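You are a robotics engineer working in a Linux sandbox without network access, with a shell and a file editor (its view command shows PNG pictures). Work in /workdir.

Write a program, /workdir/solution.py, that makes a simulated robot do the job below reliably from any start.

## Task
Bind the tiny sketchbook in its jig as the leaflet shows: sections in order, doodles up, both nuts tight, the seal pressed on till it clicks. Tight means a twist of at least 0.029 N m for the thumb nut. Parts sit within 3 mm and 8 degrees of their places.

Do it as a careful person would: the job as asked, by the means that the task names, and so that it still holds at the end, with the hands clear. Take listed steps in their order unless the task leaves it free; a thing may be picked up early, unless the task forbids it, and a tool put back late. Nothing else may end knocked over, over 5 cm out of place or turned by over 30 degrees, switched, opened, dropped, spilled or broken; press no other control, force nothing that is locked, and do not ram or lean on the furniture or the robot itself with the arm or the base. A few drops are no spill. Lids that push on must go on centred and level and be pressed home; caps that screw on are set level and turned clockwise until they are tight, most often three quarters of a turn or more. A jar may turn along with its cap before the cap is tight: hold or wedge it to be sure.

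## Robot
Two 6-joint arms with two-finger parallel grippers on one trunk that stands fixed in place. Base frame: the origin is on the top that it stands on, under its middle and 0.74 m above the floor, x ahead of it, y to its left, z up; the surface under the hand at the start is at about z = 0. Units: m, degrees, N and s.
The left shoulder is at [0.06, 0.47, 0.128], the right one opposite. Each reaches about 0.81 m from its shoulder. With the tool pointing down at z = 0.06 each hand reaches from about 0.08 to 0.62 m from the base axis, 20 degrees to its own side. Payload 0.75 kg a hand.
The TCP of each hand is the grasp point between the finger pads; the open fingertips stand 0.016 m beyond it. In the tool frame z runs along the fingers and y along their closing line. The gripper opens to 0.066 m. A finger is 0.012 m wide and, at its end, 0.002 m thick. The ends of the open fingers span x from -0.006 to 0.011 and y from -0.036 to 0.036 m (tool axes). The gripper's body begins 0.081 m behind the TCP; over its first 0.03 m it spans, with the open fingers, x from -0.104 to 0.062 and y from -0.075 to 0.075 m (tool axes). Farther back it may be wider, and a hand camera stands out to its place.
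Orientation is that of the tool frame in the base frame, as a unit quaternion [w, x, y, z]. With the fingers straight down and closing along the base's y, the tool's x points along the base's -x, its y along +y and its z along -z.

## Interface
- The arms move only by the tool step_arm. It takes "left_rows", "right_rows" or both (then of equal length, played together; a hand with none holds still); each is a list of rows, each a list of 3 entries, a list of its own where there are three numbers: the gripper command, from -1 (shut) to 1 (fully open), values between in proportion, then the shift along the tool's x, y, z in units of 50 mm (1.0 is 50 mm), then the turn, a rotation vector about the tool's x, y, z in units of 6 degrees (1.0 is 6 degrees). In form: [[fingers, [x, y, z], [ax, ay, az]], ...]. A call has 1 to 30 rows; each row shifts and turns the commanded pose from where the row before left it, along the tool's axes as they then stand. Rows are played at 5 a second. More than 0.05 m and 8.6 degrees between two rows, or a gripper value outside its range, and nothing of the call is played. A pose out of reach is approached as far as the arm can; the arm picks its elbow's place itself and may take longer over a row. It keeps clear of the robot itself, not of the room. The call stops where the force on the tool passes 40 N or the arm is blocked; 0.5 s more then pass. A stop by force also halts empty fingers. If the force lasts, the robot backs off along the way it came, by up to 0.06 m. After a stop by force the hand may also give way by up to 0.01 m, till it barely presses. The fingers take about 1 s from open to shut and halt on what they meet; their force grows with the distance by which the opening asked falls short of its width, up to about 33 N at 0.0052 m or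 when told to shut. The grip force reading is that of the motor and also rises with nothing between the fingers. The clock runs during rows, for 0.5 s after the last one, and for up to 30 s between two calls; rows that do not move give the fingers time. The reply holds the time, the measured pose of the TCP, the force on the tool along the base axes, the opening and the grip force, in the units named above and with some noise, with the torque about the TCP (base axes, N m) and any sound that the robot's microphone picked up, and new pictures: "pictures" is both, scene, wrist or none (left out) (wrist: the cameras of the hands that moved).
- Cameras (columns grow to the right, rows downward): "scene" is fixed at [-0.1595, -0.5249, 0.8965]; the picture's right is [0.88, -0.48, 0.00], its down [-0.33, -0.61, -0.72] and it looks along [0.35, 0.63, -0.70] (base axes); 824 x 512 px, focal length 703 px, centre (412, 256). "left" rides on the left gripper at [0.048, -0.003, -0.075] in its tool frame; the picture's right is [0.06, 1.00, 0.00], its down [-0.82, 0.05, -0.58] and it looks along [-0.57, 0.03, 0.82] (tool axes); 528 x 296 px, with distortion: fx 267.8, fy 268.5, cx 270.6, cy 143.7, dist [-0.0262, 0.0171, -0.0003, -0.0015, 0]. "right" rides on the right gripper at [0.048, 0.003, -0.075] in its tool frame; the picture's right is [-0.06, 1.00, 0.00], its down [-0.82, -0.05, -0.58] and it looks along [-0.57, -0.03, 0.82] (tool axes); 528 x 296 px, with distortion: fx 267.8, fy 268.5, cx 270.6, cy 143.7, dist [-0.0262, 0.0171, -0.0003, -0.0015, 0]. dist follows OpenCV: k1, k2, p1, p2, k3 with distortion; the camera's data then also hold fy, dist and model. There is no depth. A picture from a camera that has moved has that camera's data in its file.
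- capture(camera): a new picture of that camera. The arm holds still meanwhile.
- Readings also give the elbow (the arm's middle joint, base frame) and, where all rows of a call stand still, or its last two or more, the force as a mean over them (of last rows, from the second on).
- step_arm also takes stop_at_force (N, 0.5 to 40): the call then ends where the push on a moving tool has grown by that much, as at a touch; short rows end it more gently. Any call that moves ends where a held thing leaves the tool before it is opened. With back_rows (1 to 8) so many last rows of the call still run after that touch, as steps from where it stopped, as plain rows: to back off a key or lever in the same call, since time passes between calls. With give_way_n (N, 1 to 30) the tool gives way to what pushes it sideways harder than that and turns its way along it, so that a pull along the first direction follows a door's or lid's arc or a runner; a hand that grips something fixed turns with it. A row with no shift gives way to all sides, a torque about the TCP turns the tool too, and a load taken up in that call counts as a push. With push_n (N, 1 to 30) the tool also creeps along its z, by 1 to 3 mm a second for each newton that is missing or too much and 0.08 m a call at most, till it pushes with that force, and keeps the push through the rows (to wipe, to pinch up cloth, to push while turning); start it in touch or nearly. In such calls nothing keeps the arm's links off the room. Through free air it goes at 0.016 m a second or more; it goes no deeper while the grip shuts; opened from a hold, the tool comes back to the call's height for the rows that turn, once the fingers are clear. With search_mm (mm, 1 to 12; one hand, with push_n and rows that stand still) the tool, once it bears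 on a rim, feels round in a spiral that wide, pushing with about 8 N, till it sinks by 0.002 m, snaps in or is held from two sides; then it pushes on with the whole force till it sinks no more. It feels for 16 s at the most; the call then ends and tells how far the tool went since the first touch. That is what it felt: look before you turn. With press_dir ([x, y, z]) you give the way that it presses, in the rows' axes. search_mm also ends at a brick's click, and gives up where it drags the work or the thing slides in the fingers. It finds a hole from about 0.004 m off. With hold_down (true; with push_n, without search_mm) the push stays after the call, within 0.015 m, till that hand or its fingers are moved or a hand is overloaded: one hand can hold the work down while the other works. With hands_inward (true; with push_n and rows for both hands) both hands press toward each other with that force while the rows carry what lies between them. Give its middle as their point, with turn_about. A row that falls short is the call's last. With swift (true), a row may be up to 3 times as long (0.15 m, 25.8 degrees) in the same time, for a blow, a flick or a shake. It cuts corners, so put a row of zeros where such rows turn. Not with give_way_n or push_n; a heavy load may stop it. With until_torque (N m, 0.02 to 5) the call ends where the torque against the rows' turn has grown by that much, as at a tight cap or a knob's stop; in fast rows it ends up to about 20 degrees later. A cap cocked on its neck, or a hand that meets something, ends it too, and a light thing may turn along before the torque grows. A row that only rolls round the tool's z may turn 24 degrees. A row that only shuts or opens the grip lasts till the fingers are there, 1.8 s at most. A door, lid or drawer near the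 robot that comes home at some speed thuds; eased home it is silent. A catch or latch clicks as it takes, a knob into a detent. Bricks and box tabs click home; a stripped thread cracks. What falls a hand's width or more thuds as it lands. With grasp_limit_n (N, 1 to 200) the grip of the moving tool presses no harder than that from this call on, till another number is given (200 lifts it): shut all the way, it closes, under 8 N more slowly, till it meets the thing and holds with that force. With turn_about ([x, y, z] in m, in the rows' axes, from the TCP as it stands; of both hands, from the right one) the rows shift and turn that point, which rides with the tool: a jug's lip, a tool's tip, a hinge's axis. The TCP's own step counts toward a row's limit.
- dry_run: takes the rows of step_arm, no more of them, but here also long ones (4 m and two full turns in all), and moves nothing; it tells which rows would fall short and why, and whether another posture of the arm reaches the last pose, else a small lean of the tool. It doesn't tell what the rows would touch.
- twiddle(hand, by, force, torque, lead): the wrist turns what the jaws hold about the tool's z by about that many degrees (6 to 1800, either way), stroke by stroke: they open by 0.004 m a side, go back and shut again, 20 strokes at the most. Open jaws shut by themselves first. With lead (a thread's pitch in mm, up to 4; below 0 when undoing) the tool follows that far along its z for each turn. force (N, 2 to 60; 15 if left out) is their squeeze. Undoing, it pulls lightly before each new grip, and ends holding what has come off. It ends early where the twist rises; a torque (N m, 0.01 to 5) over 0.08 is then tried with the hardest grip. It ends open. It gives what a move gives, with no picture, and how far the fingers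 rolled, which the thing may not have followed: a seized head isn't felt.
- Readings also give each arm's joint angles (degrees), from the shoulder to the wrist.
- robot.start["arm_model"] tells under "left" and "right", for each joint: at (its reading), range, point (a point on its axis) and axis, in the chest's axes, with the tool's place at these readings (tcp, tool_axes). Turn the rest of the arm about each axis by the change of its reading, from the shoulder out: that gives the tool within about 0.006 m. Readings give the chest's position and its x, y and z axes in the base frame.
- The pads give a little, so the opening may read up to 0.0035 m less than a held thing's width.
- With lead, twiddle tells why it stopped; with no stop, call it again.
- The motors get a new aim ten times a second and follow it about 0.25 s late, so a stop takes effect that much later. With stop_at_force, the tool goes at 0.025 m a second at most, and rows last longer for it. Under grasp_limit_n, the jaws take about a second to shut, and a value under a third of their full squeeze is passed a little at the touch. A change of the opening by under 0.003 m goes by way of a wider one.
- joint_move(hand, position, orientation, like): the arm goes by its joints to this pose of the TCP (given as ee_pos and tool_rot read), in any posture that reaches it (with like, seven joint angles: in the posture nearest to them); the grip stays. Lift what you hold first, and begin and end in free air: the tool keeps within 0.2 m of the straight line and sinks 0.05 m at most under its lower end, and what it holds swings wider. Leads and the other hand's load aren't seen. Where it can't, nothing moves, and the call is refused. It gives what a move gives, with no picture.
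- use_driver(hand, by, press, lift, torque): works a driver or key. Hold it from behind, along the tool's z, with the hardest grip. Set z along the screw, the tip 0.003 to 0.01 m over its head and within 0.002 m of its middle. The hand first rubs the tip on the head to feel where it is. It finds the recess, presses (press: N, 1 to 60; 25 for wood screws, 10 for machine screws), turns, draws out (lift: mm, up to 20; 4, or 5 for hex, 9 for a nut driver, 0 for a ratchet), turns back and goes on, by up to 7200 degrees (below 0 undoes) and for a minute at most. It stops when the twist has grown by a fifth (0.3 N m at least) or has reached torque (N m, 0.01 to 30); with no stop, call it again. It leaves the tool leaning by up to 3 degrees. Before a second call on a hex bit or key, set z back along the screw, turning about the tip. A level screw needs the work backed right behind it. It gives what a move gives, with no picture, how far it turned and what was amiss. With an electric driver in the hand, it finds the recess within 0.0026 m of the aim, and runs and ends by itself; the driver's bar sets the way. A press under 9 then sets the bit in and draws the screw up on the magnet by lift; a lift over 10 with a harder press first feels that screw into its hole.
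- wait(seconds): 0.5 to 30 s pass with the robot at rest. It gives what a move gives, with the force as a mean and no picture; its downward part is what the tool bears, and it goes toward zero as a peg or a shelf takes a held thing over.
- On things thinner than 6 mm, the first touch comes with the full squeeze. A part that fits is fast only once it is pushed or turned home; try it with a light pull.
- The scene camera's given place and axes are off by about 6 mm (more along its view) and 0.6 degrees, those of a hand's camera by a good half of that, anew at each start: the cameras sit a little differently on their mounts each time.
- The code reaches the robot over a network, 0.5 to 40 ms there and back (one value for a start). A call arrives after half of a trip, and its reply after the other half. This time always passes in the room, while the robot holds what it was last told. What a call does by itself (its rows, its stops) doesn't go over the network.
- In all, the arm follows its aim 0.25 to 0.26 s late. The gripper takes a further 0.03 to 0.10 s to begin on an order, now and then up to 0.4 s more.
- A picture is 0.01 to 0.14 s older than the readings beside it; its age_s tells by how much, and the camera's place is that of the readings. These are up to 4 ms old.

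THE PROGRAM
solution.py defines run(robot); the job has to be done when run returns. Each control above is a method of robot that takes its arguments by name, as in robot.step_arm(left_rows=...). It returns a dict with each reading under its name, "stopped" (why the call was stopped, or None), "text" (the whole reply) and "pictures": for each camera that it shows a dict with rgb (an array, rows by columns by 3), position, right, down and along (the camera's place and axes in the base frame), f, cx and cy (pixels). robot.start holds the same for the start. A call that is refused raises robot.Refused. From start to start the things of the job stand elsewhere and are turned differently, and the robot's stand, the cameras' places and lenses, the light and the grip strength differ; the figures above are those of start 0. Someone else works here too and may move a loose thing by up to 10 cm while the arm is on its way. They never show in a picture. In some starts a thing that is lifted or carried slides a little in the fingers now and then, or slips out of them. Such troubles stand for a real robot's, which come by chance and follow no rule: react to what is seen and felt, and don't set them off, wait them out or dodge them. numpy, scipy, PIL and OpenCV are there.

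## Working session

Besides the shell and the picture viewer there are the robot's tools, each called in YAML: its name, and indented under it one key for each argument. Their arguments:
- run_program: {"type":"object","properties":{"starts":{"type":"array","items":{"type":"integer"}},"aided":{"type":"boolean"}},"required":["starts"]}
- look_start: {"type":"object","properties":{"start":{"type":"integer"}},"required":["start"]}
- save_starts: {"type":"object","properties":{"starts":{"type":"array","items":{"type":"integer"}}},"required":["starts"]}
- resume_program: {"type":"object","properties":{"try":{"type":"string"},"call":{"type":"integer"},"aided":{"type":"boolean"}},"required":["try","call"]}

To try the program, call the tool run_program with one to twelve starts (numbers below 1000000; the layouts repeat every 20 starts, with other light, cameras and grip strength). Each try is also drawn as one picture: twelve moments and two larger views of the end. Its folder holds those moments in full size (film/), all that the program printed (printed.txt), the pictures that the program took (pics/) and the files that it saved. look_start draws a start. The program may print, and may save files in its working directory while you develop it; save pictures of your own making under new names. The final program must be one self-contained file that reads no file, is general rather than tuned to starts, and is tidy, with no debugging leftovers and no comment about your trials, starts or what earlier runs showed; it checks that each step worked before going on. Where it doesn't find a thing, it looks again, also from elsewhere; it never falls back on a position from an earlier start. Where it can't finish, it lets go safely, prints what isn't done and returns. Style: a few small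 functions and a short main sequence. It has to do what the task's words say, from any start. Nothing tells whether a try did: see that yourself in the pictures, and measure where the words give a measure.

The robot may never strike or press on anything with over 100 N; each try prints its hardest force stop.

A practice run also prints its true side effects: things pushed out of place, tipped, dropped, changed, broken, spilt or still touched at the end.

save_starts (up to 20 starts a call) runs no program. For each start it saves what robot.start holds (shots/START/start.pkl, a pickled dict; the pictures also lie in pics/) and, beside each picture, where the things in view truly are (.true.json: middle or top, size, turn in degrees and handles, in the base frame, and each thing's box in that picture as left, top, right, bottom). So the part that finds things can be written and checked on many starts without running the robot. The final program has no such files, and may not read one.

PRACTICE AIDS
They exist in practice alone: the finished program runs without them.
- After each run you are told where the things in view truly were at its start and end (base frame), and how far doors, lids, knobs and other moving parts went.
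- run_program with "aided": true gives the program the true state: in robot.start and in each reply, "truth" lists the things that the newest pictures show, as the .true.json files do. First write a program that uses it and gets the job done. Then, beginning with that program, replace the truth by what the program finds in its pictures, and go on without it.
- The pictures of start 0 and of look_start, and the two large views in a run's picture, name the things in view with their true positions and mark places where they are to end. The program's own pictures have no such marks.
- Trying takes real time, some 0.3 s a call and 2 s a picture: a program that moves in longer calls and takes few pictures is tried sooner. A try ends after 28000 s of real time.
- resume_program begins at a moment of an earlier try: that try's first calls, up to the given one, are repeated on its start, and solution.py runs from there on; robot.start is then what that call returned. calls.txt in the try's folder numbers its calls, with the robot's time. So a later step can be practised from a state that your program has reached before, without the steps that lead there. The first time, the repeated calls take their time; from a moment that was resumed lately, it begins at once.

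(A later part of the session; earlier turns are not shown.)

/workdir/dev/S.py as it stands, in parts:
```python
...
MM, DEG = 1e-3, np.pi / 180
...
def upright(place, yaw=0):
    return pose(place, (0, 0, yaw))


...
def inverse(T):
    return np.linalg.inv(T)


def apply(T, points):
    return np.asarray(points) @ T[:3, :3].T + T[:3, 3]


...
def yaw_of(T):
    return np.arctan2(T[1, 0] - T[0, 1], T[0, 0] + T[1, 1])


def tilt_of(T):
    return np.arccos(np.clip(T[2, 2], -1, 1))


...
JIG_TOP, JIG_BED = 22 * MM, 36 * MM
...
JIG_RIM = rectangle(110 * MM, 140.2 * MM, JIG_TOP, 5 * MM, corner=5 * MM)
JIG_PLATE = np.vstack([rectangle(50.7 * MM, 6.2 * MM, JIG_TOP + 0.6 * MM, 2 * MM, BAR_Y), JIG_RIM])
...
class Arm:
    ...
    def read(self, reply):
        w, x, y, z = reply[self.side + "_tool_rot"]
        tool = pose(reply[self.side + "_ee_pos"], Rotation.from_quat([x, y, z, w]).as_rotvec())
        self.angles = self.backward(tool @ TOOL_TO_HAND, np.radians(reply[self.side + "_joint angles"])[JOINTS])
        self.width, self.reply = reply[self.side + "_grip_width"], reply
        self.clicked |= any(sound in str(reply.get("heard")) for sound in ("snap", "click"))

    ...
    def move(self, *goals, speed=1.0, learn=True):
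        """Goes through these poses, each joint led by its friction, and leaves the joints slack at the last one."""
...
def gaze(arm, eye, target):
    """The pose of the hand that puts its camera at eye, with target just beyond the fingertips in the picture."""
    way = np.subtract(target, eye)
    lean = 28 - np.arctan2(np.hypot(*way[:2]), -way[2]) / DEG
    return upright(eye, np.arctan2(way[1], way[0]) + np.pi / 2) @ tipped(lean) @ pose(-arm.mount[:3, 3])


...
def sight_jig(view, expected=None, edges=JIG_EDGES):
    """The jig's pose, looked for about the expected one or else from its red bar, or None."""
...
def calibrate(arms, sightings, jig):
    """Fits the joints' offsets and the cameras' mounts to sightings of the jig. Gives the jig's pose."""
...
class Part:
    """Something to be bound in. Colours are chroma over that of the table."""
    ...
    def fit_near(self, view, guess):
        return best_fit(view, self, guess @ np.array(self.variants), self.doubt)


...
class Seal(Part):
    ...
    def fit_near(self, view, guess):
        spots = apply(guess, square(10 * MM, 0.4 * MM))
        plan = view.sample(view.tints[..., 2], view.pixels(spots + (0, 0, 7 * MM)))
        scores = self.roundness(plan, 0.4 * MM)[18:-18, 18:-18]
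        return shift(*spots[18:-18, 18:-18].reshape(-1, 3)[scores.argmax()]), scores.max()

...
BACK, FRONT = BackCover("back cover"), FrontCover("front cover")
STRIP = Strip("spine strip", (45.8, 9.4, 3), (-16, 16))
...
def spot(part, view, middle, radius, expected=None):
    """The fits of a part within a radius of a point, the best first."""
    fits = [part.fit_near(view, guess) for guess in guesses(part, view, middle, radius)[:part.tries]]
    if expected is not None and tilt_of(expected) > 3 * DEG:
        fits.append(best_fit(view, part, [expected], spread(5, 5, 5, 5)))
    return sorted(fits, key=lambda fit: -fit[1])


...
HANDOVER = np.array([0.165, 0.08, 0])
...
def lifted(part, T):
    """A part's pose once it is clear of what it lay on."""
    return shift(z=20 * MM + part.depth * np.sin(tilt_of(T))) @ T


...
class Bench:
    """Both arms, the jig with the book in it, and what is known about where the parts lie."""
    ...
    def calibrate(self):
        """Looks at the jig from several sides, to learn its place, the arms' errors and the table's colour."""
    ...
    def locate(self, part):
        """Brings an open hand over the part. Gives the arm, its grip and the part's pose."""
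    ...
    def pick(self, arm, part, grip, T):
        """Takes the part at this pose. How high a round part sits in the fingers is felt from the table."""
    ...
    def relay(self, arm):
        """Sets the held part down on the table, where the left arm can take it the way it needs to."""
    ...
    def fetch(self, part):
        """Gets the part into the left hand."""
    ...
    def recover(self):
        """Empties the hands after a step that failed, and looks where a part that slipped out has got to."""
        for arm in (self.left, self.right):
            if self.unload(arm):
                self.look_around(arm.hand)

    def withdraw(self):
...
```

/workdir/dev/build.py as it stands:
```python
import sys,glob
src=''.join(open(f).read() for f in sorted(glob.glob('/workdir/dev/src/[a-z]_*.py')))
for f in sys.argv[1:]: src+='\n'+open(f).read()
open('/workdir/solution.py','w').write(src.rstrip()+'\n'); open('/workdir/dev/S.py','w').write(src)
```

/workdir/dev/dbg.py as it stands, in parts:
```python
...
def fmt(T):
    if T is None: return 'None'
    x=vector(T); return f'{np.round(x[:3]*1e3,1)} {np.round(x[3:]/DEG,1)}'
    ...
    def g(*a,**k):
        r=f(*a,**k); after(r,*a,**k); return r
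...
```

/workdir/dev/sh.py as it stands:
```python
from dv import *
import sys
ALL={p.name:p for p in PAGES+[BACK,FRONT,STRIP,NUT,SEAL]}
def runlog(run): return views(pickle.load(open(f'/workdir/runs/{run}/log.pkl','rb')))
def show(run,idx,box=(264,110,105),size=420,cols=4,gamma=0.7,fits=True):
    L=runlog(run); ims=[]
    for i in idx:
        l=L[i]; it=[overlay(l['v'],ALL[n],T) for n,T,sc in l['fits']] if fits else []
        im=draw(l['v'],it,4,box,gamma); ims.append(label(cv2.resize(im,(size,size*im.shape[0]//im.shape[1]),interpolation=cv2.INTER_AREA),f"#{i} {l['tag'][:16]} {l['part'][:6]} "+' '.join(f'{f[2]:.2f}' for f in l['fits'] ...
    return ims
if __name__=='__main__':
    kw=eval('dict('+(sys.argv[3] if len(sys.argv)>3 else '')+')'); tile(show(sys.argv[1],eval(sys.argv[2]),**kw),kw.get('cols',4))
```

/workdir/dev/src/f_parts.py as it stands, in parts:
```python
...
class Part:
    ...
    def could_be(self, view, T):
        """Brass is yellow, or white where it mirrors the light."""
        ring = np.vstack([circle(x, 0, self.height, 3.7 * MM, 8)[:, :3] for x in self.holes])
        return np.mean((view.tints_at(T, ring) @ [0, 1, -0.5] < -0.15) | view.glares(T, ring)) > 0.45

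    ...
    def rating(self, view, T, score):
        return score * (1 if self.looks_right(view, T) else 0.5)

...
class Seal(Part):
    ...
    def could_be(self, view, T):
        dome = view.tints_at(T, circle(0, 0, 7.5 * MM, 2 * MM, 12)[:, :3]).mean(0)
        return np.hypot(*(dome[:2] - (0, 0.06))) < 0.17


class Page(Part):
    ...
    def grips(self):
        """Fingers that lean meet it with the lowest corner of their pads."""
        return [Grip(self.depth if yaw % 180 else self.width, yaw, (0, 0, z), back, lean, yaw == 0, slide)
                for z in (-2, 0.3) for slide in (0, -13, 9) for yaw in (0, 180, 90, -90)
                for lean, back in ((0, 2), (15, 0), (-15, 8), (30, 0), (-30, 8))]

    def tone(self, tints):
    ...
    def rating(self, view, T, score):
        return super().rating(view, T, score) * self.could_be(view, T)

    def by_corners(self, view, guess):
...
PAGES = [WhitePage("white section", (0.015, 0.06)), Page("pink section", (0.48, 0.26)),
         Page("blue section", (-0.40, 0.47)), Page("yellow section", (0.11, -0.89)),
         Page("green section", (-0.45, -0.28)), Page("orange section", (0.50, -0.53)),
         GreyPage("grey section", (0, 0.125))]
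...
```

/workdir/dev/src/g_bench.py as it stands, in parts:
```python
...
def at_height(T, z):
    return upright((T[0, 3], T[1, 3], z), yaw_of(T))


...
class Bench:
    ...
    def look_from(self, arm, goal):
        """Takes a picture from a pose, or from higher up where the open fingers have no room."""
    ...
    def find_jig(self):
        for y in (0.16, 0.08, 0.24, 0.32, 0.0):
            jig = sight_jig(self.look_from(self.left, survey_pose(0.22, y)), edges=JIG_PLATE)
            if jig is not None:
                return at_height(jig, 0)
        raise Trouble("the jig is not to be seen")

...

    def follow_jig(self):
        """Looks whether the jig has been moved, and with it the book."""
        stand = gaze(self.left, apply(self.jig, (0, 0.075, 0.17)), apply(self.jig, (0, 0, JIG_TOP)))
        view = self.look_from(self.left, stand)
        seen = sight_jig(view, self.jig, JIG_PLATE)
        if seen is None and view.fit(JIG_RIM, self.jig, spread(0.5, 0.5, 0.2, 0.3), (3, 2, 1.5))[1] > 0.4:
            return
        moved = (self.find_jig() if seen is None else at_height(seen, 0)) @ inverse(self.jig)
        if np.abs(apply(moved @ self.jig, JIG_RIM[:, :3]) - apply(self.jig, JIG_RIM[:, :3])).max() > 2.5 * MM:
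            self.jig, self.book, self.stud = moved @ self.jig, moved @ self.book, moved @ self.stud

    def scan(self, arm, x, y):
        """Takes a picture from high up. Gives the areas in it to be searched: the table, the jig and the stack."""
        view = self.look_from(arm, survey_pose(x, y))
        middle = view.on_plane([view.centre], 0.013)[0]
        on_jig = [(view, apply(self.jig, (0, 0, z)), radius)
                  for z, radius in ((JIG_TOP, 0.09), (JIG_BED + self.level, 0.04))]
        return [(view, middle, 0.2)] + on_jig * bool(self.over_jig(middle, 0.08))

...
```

```bash
cd /workdir/dev; python - <<'E'
def sub(f,a,b):
    s=open(f).read(); assert s.count(a)==1,(f,a,s.count(a)); open(f,'w').write(s.replace(a,b))
G='src/g_bench.py'
s=open(G).read()
a=s.index('    def follow_jig'); b=s.index('    def scan')
s=s[:a]+'''    def follow_jig(self):
        """Looks whether the jig has been moved, and with it the book. A part that lies on it may hide it."""
        stand = gaze(self.left, apply(self.jig, (0, 0.075, 0.17)), apply(self.jig, (0, 0, JIG_TOP)))
        seen, rim = sight_jig(self.look_from(self.left, stand), self.jig, JIG_PLATE), apply(self.jig, JIG_RIM[:, :3])
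        with suppress(Trouble):
            moved = (self.find_jig() if seen is None else at_height(seen, 0)) @ inverse(self.jig)
            if np.abs(apply(moved, rim) - rim).max() > 2.5 * MM:
                self.jig, self.book, self.stud = moved @ self.jig, moved @ self.book, moved @ self.stud

'''+s[b:]
open(G,'w').write(s)
E
python build.py; awk 'length>120' src/*.py; cat > t4.py <<'E'
from sh import *
import glob,os
L=runlog('031_start92')
for i in (72,77,82):
    v=L[i]['v']
    for z in (0.0137,0):
        print(i,z,[(np.round(T[:3,3]*1e3,1),round(s,2)) for T,s in spot(STRIP,v,np.array([0.139,0.056,z]),0.05)[:2]])
for r in sorted(glob.glob('/workdir/runs/031*')+glob.glob('/workdir/runs/029_start7[05]')+glob.glob('/workdir/runs/025_start6[08]')):
    r=os.path.basename(r); L=runlog(r)
    for i,l in enumerate(L):
        if l['part']=='back cover' and l['tag'].startswith('sight') and l['fits']:
            n,T,s=l['fits'][-1]
            if s>0.33: print(r,i,np.round(T[:3,3]*1e3),round(s,2),'front',round(Part.fit_near(FRONT,l['v'],at_ := upright(T[:3,3],yaw_of(T)))[1],2))
E
time python t4.py; sed -n 112,160p ../runs/031_start90/log.txt | cut -c1-150; grep -n "" ../runs/031_start90/calls.txt | awk '$2>300 && $2<345' | grep -v dry_run | head -30
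```

```text
72 0.0137 [(array([138.6,  52.3,  14.6]), np.float64(0.45)), (array([106.6,  52. ,  13. ]), np.float64(0.14))]
72 0 [(array([138.4,  52.4,   0.6]), np.float64(0.35)), (array([134.7,  60.3,  -0.4]), np.float64(0.14))]
77 0.0137 [(array([139.3,  53.6,  14.3]), np.float64(0.61)), (array([169.4,  59.5,  11.3]), np.float64(0.28))]
77 0 [(array([137.1,  50.6,   2.5]), np.float64(0.67)), (array([169.2,  47.9,   0.4]), np.float64(0.22))]
82 0.0137 [(array([138.2,  60.2,  12.2]), np.float64(0.39)), (array([144.7,  72.7,  15.5]), np.float64(0.36))]
82 0 [(array([140.3,  54.1,  -0.7]), np.float64(0.98)), (array([148.2,  67.6,  -2. ]), np.float64(0.37))]
025_start60 16 [174. 237.  -1.] 0.7 front 0.28
025_start60 19 [310. 203.  37.] 0.78 front 0.2
025_start68 17 [360. -29.  17.] 0.51 front 0.85
025_start68 19 [362. -29.  16.] 0.68 front 0.7
025_start68 20 [359. -29.  15.] 0.6 front 0.87
025_start68 28 [232. 491.  18.] 0.33 front 0.22
025_start68 29 [363. -28.  17.] 0.54 front 0.71
025_start68 30 [360. -29.  14.] 0.63 front 0.73
025_start68 32 [361. -29.  10.] 0.52 front 0.74
025_start68 33 [359. -28.  14.] 0.65 front 0.73
025_start68 34 [363. -14.  14.] 0.43 front 0.15
025_start68 41 [233. 490.  15.] 0.66 front 0.23
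025_start68 42 [140.  50.  -0.] 0.84 front 0.27
025_start68 45 [306. 154.  38.] 0.78 front 0.21
029_start70 17 [234. 519.  10.] 0.71 front 0.32
029_start70 18 [234. 519.  10.] 0.76 front 0.32
029_start70 19 [234. 519.  10.] 0.73 front 0.31
029_start70 20 [396. -27.  15.] 0.56 front 0.74
029_start70 21 [382. -25.   7.] 0.48 front 0.3
029_start70 22 [392. -29.  16.] 0.49 front 0.8
029_start70 23 [395. -26.  15.] 0.62 front 0.72
029_start70 24 [392. -30.  16.] 0.58 front 0.88
029_start70 25 [396. -14.  29.] 0.45 front 0.52
029_start70 33 [234. 519.  10.] 0.62 front 0.32
029_start70 34 [139.  51.  -1.] 0.86 front 0.4
029_start70 36 [141.  48.  -1.] 0.82 front 0.32
029_start75 18 [333. -19.  10.] 0.49 front 0.24
029_start75 19 [338. -14.   8.] 0.54 front 0.28
029_start75 20 [338. -11.  10.] 0.58 front 0.26
029_start75 21 [244. 405.   7.] 0.78 front 0.14
029_start75 22 [246. 405.   9.] 0.6 front 0.2
029_start75 23 [140.  49.  -0.] 0.84 front 0.28
031_start84 17 [366. -43.  17.] 0.43 front 0.76
031_start84 18 [371. -46.  20.] 0.57 front 0.91
031_start84 19 [370. -28.  15.] 0.59 front 0.24
031_start84 20 [367. -45.  14.] 0.65 front 0.77
031_start84 21 [232. 499.  14.] 0.75 front 0.26
031_start84 22 [141.  51.   1.] 0.81 front 0.24
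031_start85 17 [481. 216.  -0.] 0.87 front 0.35
031_start86 17 [172. 133.  -1.] 0.95 front 0.31
031_start87 17 [427. 289.   6.] 0.82 front 0.26
031_start88 17 [243. 491.  15.] 0.34 front 0.21
031_start88 18 [364. -30.  21.] 0.38 front 0.82
031_start88 19 [358. -27.  20.] 0.4 front 0.64
031_start88 20 [365. -13.  15.] 0.55 front 0.27
031_start88 21 [363. -12.  15.] 0.46 front 0.24
031_start88 22 [362. -29.  16.] 0.67 front 0.72
031_start88 23 [360. -29.  13.] 0.55 front 0.73
031_start88 24 [360. -30.  10.] 0.44 front 0.64
031_start88 25 [363. -19.  21.] 0.36 front 0.78
031_start88 33 [232. 491.  18.] 0.37 front 0.24
031_start88 34 [232. 486.  21.] 0.49 front 0.21
031_start88 35 [232. 490.  16.] 0.74 front 0.23
031_start88 36 [140.  50.  -0.] 0.83 front 0.28
031_start89 17 [383. 290.   0.] 0.89 front 0.37
031_start89 19 [138.  51.  -2.] 0.84 front 0.38
031_start90 17 [233. 519.  10.] 0.68 front 0.35
031_start90 18 [233. 518.   9.] 0.66 front 0.27
031_start90 19 [233. 519.   9.] 0.78 front 0.31
031_start91 17 [315. 240.  11.] 0.86 front 0.23
031_start91 19 [320. 193.  18.] 0.59 front 0.23
031_start91 21 [380. -87.  24.] 0.57 front 0.77
031_start91 22 [373. -85.  19.] 0.5 front 0.69
031_start91 23 [382. -85.   6.] 0.48 front 0.27
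031_start91 24 [372. -73.   7.] 0.45 front 0.26
031_start91 25 [381. -66.  24.] 0.46 front 0.17
031_start91 26 [372. -65.  23.] 0.47 front 0.2
031_start91 27 [367. -85.   5.] 0.49 front 0.28
031_start91 28 [375. -83.  13.] 0.54 front 0.85
031_start91 36 [376. -84.  13.] 0.61 front 0.71
031_start91 37 [375. -85.  15.] 0.53 front 0.9
031_start91 38 [376. -83.  15.] 0.51 front 0.73
031_start91 39 [376. -85.  14.] 0.67 front 0.92
031_start91 40 [377. -84.  16.] 0.53 front 0.82
031_start91 41 [373. -88.   4.] 0.5 front 0.72
031_start91 42 [376. -86.   2.] 0.37 front 0.25
031_start91 44 [ 384. -107.    4.] 0.38 front 0.37
031_start91 45 [378. -92.  14.] 0.6 front 0.41
031_start91 46 [379. -92.  13.] 0.43 front 0.3
031_start91 48 [380. -91.  11.] 0.55 front 0.41
031_start91 50 [372. -99.  36.] 0.48 front 0.0
031_start91 51 [381. -86.  26.] 0.48 front 0.18
031_start91 52 [369. -96.  13.] 0.54 front 0.47
031_start91 53 [373. -88.  16.] 0.51 front 0.53
031_start91 55 [382. -85.  16.] 0.41 front 0.22
031_start91 56 [377. -90.  20.] 0.45 front 0.0
031_start91 57 [377. -89.  21.] 0.63 front 0.39
031_start91 60 [372. -99.  13.] 0.59 front 0.41
031_start91 61 [374. -93.  21.] 0.59 front 0.17
031_start91 62 [ 372. -101.   18.] 0.53 front 0.56
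031_start91 63 [ 374. -100.   12.] 0.51 front 0.55
031_start91 64 [372. -99.  11.] 0.54 front 0.47
031_start91 65 [ 372. -100.   11.] 0.53 front 0.37
031_start91 66 [372. -99.   5.] 0.54 front 0.52
031_start91 67 [378. -91.  12.] 0.47 front 0.2
031_start91 69 [375. -95.  12.] 0.46 front 0.0
031_start91 70 [ 371. -101.   11.] 0.57 front 0.1
031_start91 71 [372. -99.   8.] 0.45 front 0.46
031_start91 73 [ 375. -106.   24.] 0.47 front 0.0
031_start91 74 [ 373. -102.   10.] 0.48 front 0.36
031_start91 75 [ 370. -107.   27.] 0.39 front 0.78
031_start91 76 [ 367. -108.   12.] 0.36 front 0.34
031_start91 78 [ 369. -102.   29.] 0.4 front 0.0
031_start91 79 [373. -98.  19.] 0.34 front 0.23
031_start91 80 [ 369. -105.   11.] 0.49 front 0.47
031_start91 81 [ 367. -106.    7.] 0.54 front 0.46
031_start91 82 [ 368. -105.   10.] 0.51 front 0.4
031_start91 83 [ 368. -107.   10.] 0.66 front 0.53
031_start92 17 [240. 279.   5.] 0.73 front 0.35
031_start93 17 [207. 152.  -1.] 0.88 front 0.32
031_start94 17 [312. 444.  12.] 0.89 front 0.21
031_start95 17 [345.  -7.  21.] 0.38 front 0.62
031_start95 18 [350. -12.  29.] 0.4 front 0.84
031_start95 19 [347. -10.  12.] 0.48 front 0.73
031_start95 20 [347.  -9.   8.] 0.49 front 0.52
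031_start95 21 [350.   7.   9.] 0.41 front 0.16
031_start95 22 [351.   2.  23.] 0.37 front 0.57
031_start95 23 [358.  -9.  26.] 0.46 front 0.76
031_start95 24 [352. -27.  22.] 0.41 front 0.89
031_start95 26 [351.  -8.  16.] 0.57 front 0.51
031_start95 27 [353.   8.  27.] 0.48 front 0.62
031_start95 28 [356.  10.  15.] 0.35 front 0.18
031_start95 30 [354.  -8.  13.] 0.39 front 0.7
031_start95 31 [354.  -7.  14.] 0.49 front 0.68
031_start95 32 [354.  -7.  14.] 0.44 front 0.6
031_start95 33 [354.  -7.  14.] 0.57 front 0.75
031_start95 34 [245. 405.   8.] 0.8 front 0.19
031_start95 35 [246. 405.   8.] 0.67 front 0.25
031_start95 36 [246. 405.   8.] 0.58 front 0.24
031_start95 38 [246. 405.   9.] 0.76 front 0.21
031_start95 39 [245. 405.   9.] 0.77 front 0.21
031_start95 40 [140.  50.   0.] 0.84 front 0.29
  spot pink section [ 287.4 -171.9   15.1] [ 0.4 -0.2 -7. ] score 0.90
  c108 fingers 59 -> 59.0 grip 0.2 z 45.2
  c109 move r to [ 287.2 -173.9   13. ] [ 0.4 -0.2 -7. ] err [-1.7  0.2  0. ] [ 0.   0.2 -0. ] F [-2.9 -3.  -3.2] w 59.0
  c110 fingers 0 -> 44.3 grip 8.7 z 13.6
  held [0.  2.  1.5] [0. 0. 0.]
  c111 move r to [ 287.2 -173.9   33.4] [ 0.4 -0.2 -7. ] err [-0.2  1.4  0.7] [ 0.  -0.1 -0.2] F [ 5.3  7.2 -0.6] w 44.3
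  c112 move l to [280.  338.6 110. ] [ 0.   0.  -0.2] err [-0.3 -0.1  1.1] [-0.1  0.   0.2] F [-1.9  0.9  0.1] w 65.9
  c113 move r to [141.4  48.6  23.5] [ 0.  0. 45.] err [0.5 1.  2.4] [ 0.2 -0.3 -0.1] F [1.4 4.2 0.3] w 44.3
  c114 move r to [141.4  48.6  -0.5] [ 0.  0. 45.] err [-0.2  0.3  1.7] [ 0.2 -0.2 -0.1] F [0.1 2.7 0.5] w 44.3
  c116 fingers 56 -> 56.5 grip 0.1 z 1.4
  c117 move r to [140.7  48.9  26.4] [ 0.3 -0.1 45. ] err [-0.5 -0.1 -2.8] [0.  0.1 0.1] F [ 1.1 10.6 -0.2] w 56.5
  c118 move r to [ 280.  -241.3  110. ] [ 0.   0.  45.1] err [ 0.2 -0.6  0.1] [-0.1  0.1  0. ] F [ 0.8  1.8 -1.1] w 56.5
  c119 move l to [138.9  50.8  33. ] [ 0.   0.  44.9] err [-1.9 -1.1  1.1] [-0.1  0.1 -0.1] F [ 0.5 -6.7 -0.9] w 65.9
#27 look left sight/locate/fetch pink section t=306
  c122 move l to [160.   50.1 200. ] [27.4 27.4 86.9] err [ 0.3 -0.9 -0.3] [-0.2  0.1  0.2] F [-1.4  3.5 -1.5] w 65.9
#28 look left scan/look_around/places/locate pink section t=312
  c125 move r to [ 280.  -304.1  110. ] [ 0.   0.  45.1] err [0.7 0.7 1.2] [-0.  -0.2  0.1] F [ 2.5  1.3 -0.2] w 56.5
  c126 move l to [280.  275.9 110. ] [ 0.   0.  90.2] err [ 0.1 -0.2 -0. ] [-0.   0.3  0.3] F [-2.9  2.3 -1. ] w 65.9
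  c127 move l to [ 88.  -18.5  35.8] [ 30.5  -0.1 105.6] err [-1.2  1.7 -0.5] [0.  0.1 0.1] F [ 0.6 -1.6 -0.7] w 65.9
#29 look left sight/locate/fetch pink section t=340
  fit pink section [ 64.2 -15.3   0. ] [-0. -0. 23.] score 0.27
  fit pink section [ 65.9 -16.9   8.5] [-19.2  -5.4 -62.3] score 0.39
  fit pink section [78.2 -9.4  0.1] [-0.  -0.  23.1] score 0.16
  fit pink section [ 78.4 -15.2  14.3] [-18.4  11.2  27.1] score 0.21
  spot pink section [ 65.9 -16.9   8.5] [-19.2  -5.4 -62.3] score 0.39
  c130 move l to [280.  271.6 110. ] [  0.    0.  107.9] err [ 0.   0.2 -1. ] [-0.1  0.1 -0. ] F [ 5.1 -3.3  0.9] w 65.9
  c131 move r to [86.6  0.7 31. ] [  3.1  36.7 112. ] err [0.6 0.7 0.1] [-0.1  0.1  0.2] F [ -3.1 -16.7  -1.4] w 65.9
#30 look right sight/locate/fetch pink section t=361
  fit pink section [ 62.3 -12.2   0.4] [ 0.  -0.  22.8] score 0.49
  fit pink section [ 62.3 -12.1   0.7] [ 0.4  1.3 22.6] score 0.55
  fit pink section [76.6 -6.3  0.1] [ 0.   0.  22.6] score 0.11
  fit pink section [65.9 -5.7 16.7] [-37.3 -35.2  20.7] score 0.34
  spot pink section [ 62.3 -12.2   0.4] [ 0.  -0.  22.8] score 0.49
  c134 move r to [88.  -1.3 22.8] [ 19.5  29.4 109.9] err [-0.2 -0.3 -1.2] [-0.1  0.2 -0.1] F [-0.7 -2.6 -0.1] w 65.9
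#31 look right sight/locate/fetch pink section t=374
  fit pink section [ 62.  -12.5   0.2] [ 0.   0.  22.9] score 0.31
  fit pink section [ 62.2 -12.6   2.6] [11.6 20.3 23.6] score 0.62
  fit pink section [ 71.5  -8.7 -10.9] [  0.   -0.  113.1] score 0.15
  fit pink section [ 70.1 -10.3  26.3] [62.4  9.7 93.3] score 0.28
  spot pink section [ 62.2 -12.6   2.6] [11.6 20.3 23.6] score 0.62
  c137 fingers 55 -> 55.1 grip 0.1 z 21.2
  c138 move r to [72.4 -5.7 -7.1] [ 36.2  22.1 111.7] err [ 1.1 -2.2 22.1] [-0.3 -1.5 -2.4] F [ 4.8 -8.6 22.7] w 56.2
  c139 fingers 0 -> 27.7 grip 6.0 z 6.1
TROUBLE the fingers closed on something else or on nothing
  c141 fingers 40 -> 39.2 grip 0.0 z 10.8
  c142 move r to [104.5 -16.3  35.8] [ 35.   23.1 105.8] err [-6.5 -5.8 17.2] [-0.1 -0.4 -2.8] F [ 1.5  4.4 -3.5] w 39.2
  c143 move r to [ 280.  -304.2  110. ] [  0.    0.  107.1] err [-11.6   1.4  17.4] [ 0.5  0.7 -2.6] F [-0.3 -0.2  0.2] w 39.2
  c144 move r to [ 78.8 -27.3  29.8] [11.6 20.3 23.6] err [ 7.  -6.2 13.8] [-0.3 -0.3 -2.8] F [-0.2  0.3 -1.1] w 65.9
#32 look right sight/locate/fetch pink section t=409
138:138 304.9 s step_arm
139:139 305.6 s joint_move
140:140 306.3 s step_arm
141:141 310.4 s step_arm
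142:142 311.2 s joint_move
143:143 311.9 s step_arm
144:144 328.2 s step_arm
147:147 331.8 s step_arm
177:177 338.8 s step_arm
178:178 339.5 s joint_move
179:179 340.2 s step_arm
real	1m57.412s
user	1m15.109s
sys	0m2.663s
```

```bash
cd /workdir/dev; python sh.py 031_start90 "[29,30,31]" "size=528,cols=3,box=None,fits=False"
```

```text
(no output)
```

View /workdir/tmp/a.png

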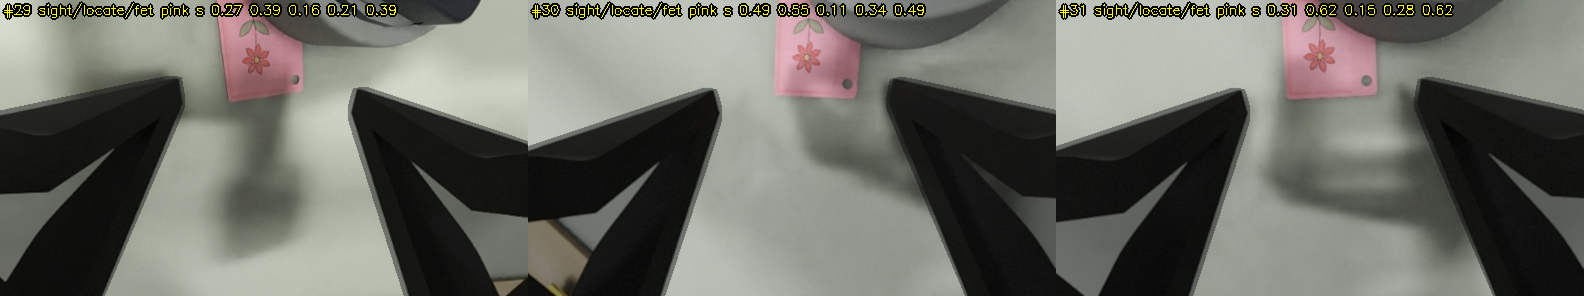

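```bash
cd /workdir/dev; python - <<'E'
def sub(f,a,b):
    s=open(f).read(); assert s.count(a)==1,(f,a,s.count(a)); open(f,'w').write(s.replace(a,b))
P='src/f_parts.py'
sub(P,'''                for z in (-2, 0.3) for slide in (0, -13, 9) for yaw in (0, 180, 90, -90)
                for lean, back in ((0, 2), (15, 0), (-15, 8), (30, 0), (-30, 8))]
''','''                for z in (-2, 0.3) for lean, back in ((0, 2), (15, 0), (-15, 8), (30, 0), (-30, 8))
                for slide in (0, -13, 9) for yaw in (0, 180, 90, -90)]
''')
sub(P,'''        return super().rating(view, T, score) * self.could_be(view, T)
''','''        sunk = T[2, 3] < self.depth / 2 * np.sin(tilt_of(T)) - 5 * MM
        return super().rating(view, T, score) * self.could_be(view, T) * (0.7 if sunk else 1)
''')
E
cat > x_lean.py <<'E'

def go(robot):
    b=Bench(robot); b.calibrate(); page=PAGES[1]; full=page.grips
    arm,grip,T=b.locate(page); b.pick(arm,page,grip,T); arm.move(lifted(page,T)@grip.pose,speed=0.4,learn=False); b.relay(arm)
    for lean in (30,-30,15,-15):
        page.grips=lambda: [g for g in full() if g.lean==lean]
        try:
            arm,grip,T=b.locate(page); b.pick(arm,page,grip,T); arm.move(lifted(page,T)@grip.pose,speed=0.4,learn=False); b.relay(arm)
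            print(lean,'ok',arm.side,fmt(T))
        except (Trouble,Lost) as e:
            print(lean,e); b.recover()
    page.grips=full
    global HANDOVER
    keep=HANDOVER; HANDOVER=np.array([0.085,0.02,0])
    page.grips=lambda: [g for g in full() if g.lean==30]
    arm,grip,T=b.locate(page); b.pick(arm,page,grip,T); arm.move(lifted(page,T)@grip.pose,speed=0.4,learn=False); b.relay(arm)
    print('near mast',fmt(b.hint)); b.hint=None; HANDOVER=keep; page.grips=full
    b.fetch(page); print('fetched',b.left.width); b.relay(b.left); b.withdraw()
E
python build.py dbg.py x_lean.py; awk 'length>120' src/*.py
```

```text
(no output)
```

run_program:
  starts: [91]

```text
start 91: the program ran to its end; ended at 419 s after 217 calls; force stops 0; side effects: none; picture: runs/032_start91/film.png
truly, at the start (base frame, m): back cover middle [0.323, 0.235, 0.024], turned -121.0 degrees; page section middle [0.368, 0.359, 0.016], turned -85.0 degrees; page section middle [0.293, -0.239, 0.016], turned -92.0 degrees; page section middle [0.278, 0.43, 0.016], turned -85.0 degrees; page section middle [0.295, -0.161, 0.016], turned -92.0 degrees; page section middle [0.374, 0.281, 0.016], turned -85.0 degrees; page section middle [0.29, 0.274, 0.018], turned -85.0 degrees; page section middle [0.298, -0.083, 0.016], turned -92.0 degrees; front cover middle [0.382, -0.086, 0.018], turned -92.0 degrees; spine strip middle [0.377, -0.242, 0.017], turned -92.0 degrees; thumb nut middle [0.453, -0.106, 0.017], turned -92.0 degrees; thumb nut middle [0.451, -0.166, 0.017], turned -92.0 degrees; binding parts board middle [0.369, -0.164, 0.008], turned -92.0 degrees; binding jig middle [0.31, 0.1, 0.02], turned -90.0 degrees; binding leaflet middle [0.615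, 0.089, 0.133], turned -89.0 degrees; binding parts board middle [0.358, 0.358, 0.008], turned -85.0 degrees
truly, at the end (base frame, m): back cover middle [0.323, 0.235, 0.024], turned -121.0 degrees; page section middle [0.368, 0.359, 0.016], turned -85.0 degrees; page section middle [0.17, 0.077, 0.001], turned -90.0 degrees; page section middle [0.278, 0.43, 0.016], turned -85.0 degrees; page section middle [0.374, 0.281, 0.016], turned -85.0 degrees; page section middle [0.29, 0.274, 0.018], turned -85.0 degrees; page section middle [0.298, -0.083, 0.016], turned -92.0 degrees; front cover middle [0.382, -0.086, 0.018], turned -92.0 degrees; spine strip middle [0.377, -0.242, 0.017], turned -92.0 degrees; round seal middle [0.449, -0.226, 0.016], turned -92.0 degrees; binding parts board middle [0.369, -0.164, 0.008], turned -92.0 degrees; binding jig middle [0.31, 0.1, 0.02], turned -90.0 degrees; yellow t-shirt middle [0.311, -0.479, 0.037], its own corners (two of the hem, then the upper outer ends) [[0.23, -0.434, 0.002], [0.398, -0.409, 0.012], [0.376, -0.464, 0.001], [0.276, -0.479, 0.001]], the middle of its top edge [0.398, -0.539, 0.006], 19% lying open; binding parts board middle [0.358, 0.358, 0.008], turned -85.0 degrees; binding leaflet middle [0.615, 0.089, 0.133], turned -89.0 degrees
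30 ok right [165.4  78.4   1.7] [-0.8 -0.1  0.1]
-30 ok right [165.9  79.    0.5] [-0.  -0.  -0.1]
15 ok right [167.1  81.8   1. ] [ 1.3  0.2 -0.1]
-15 ok right [167.3  77.9   0.8] [-0.  0.  0.]
near mast [85.4 21.3  0. ] [ 0.   0.  89.8]
fetched 0.0444
```

```bash
cd /workdir/dev; python build.py dbg.py; cp -r src src_bak10
```

```text
(no output)
```

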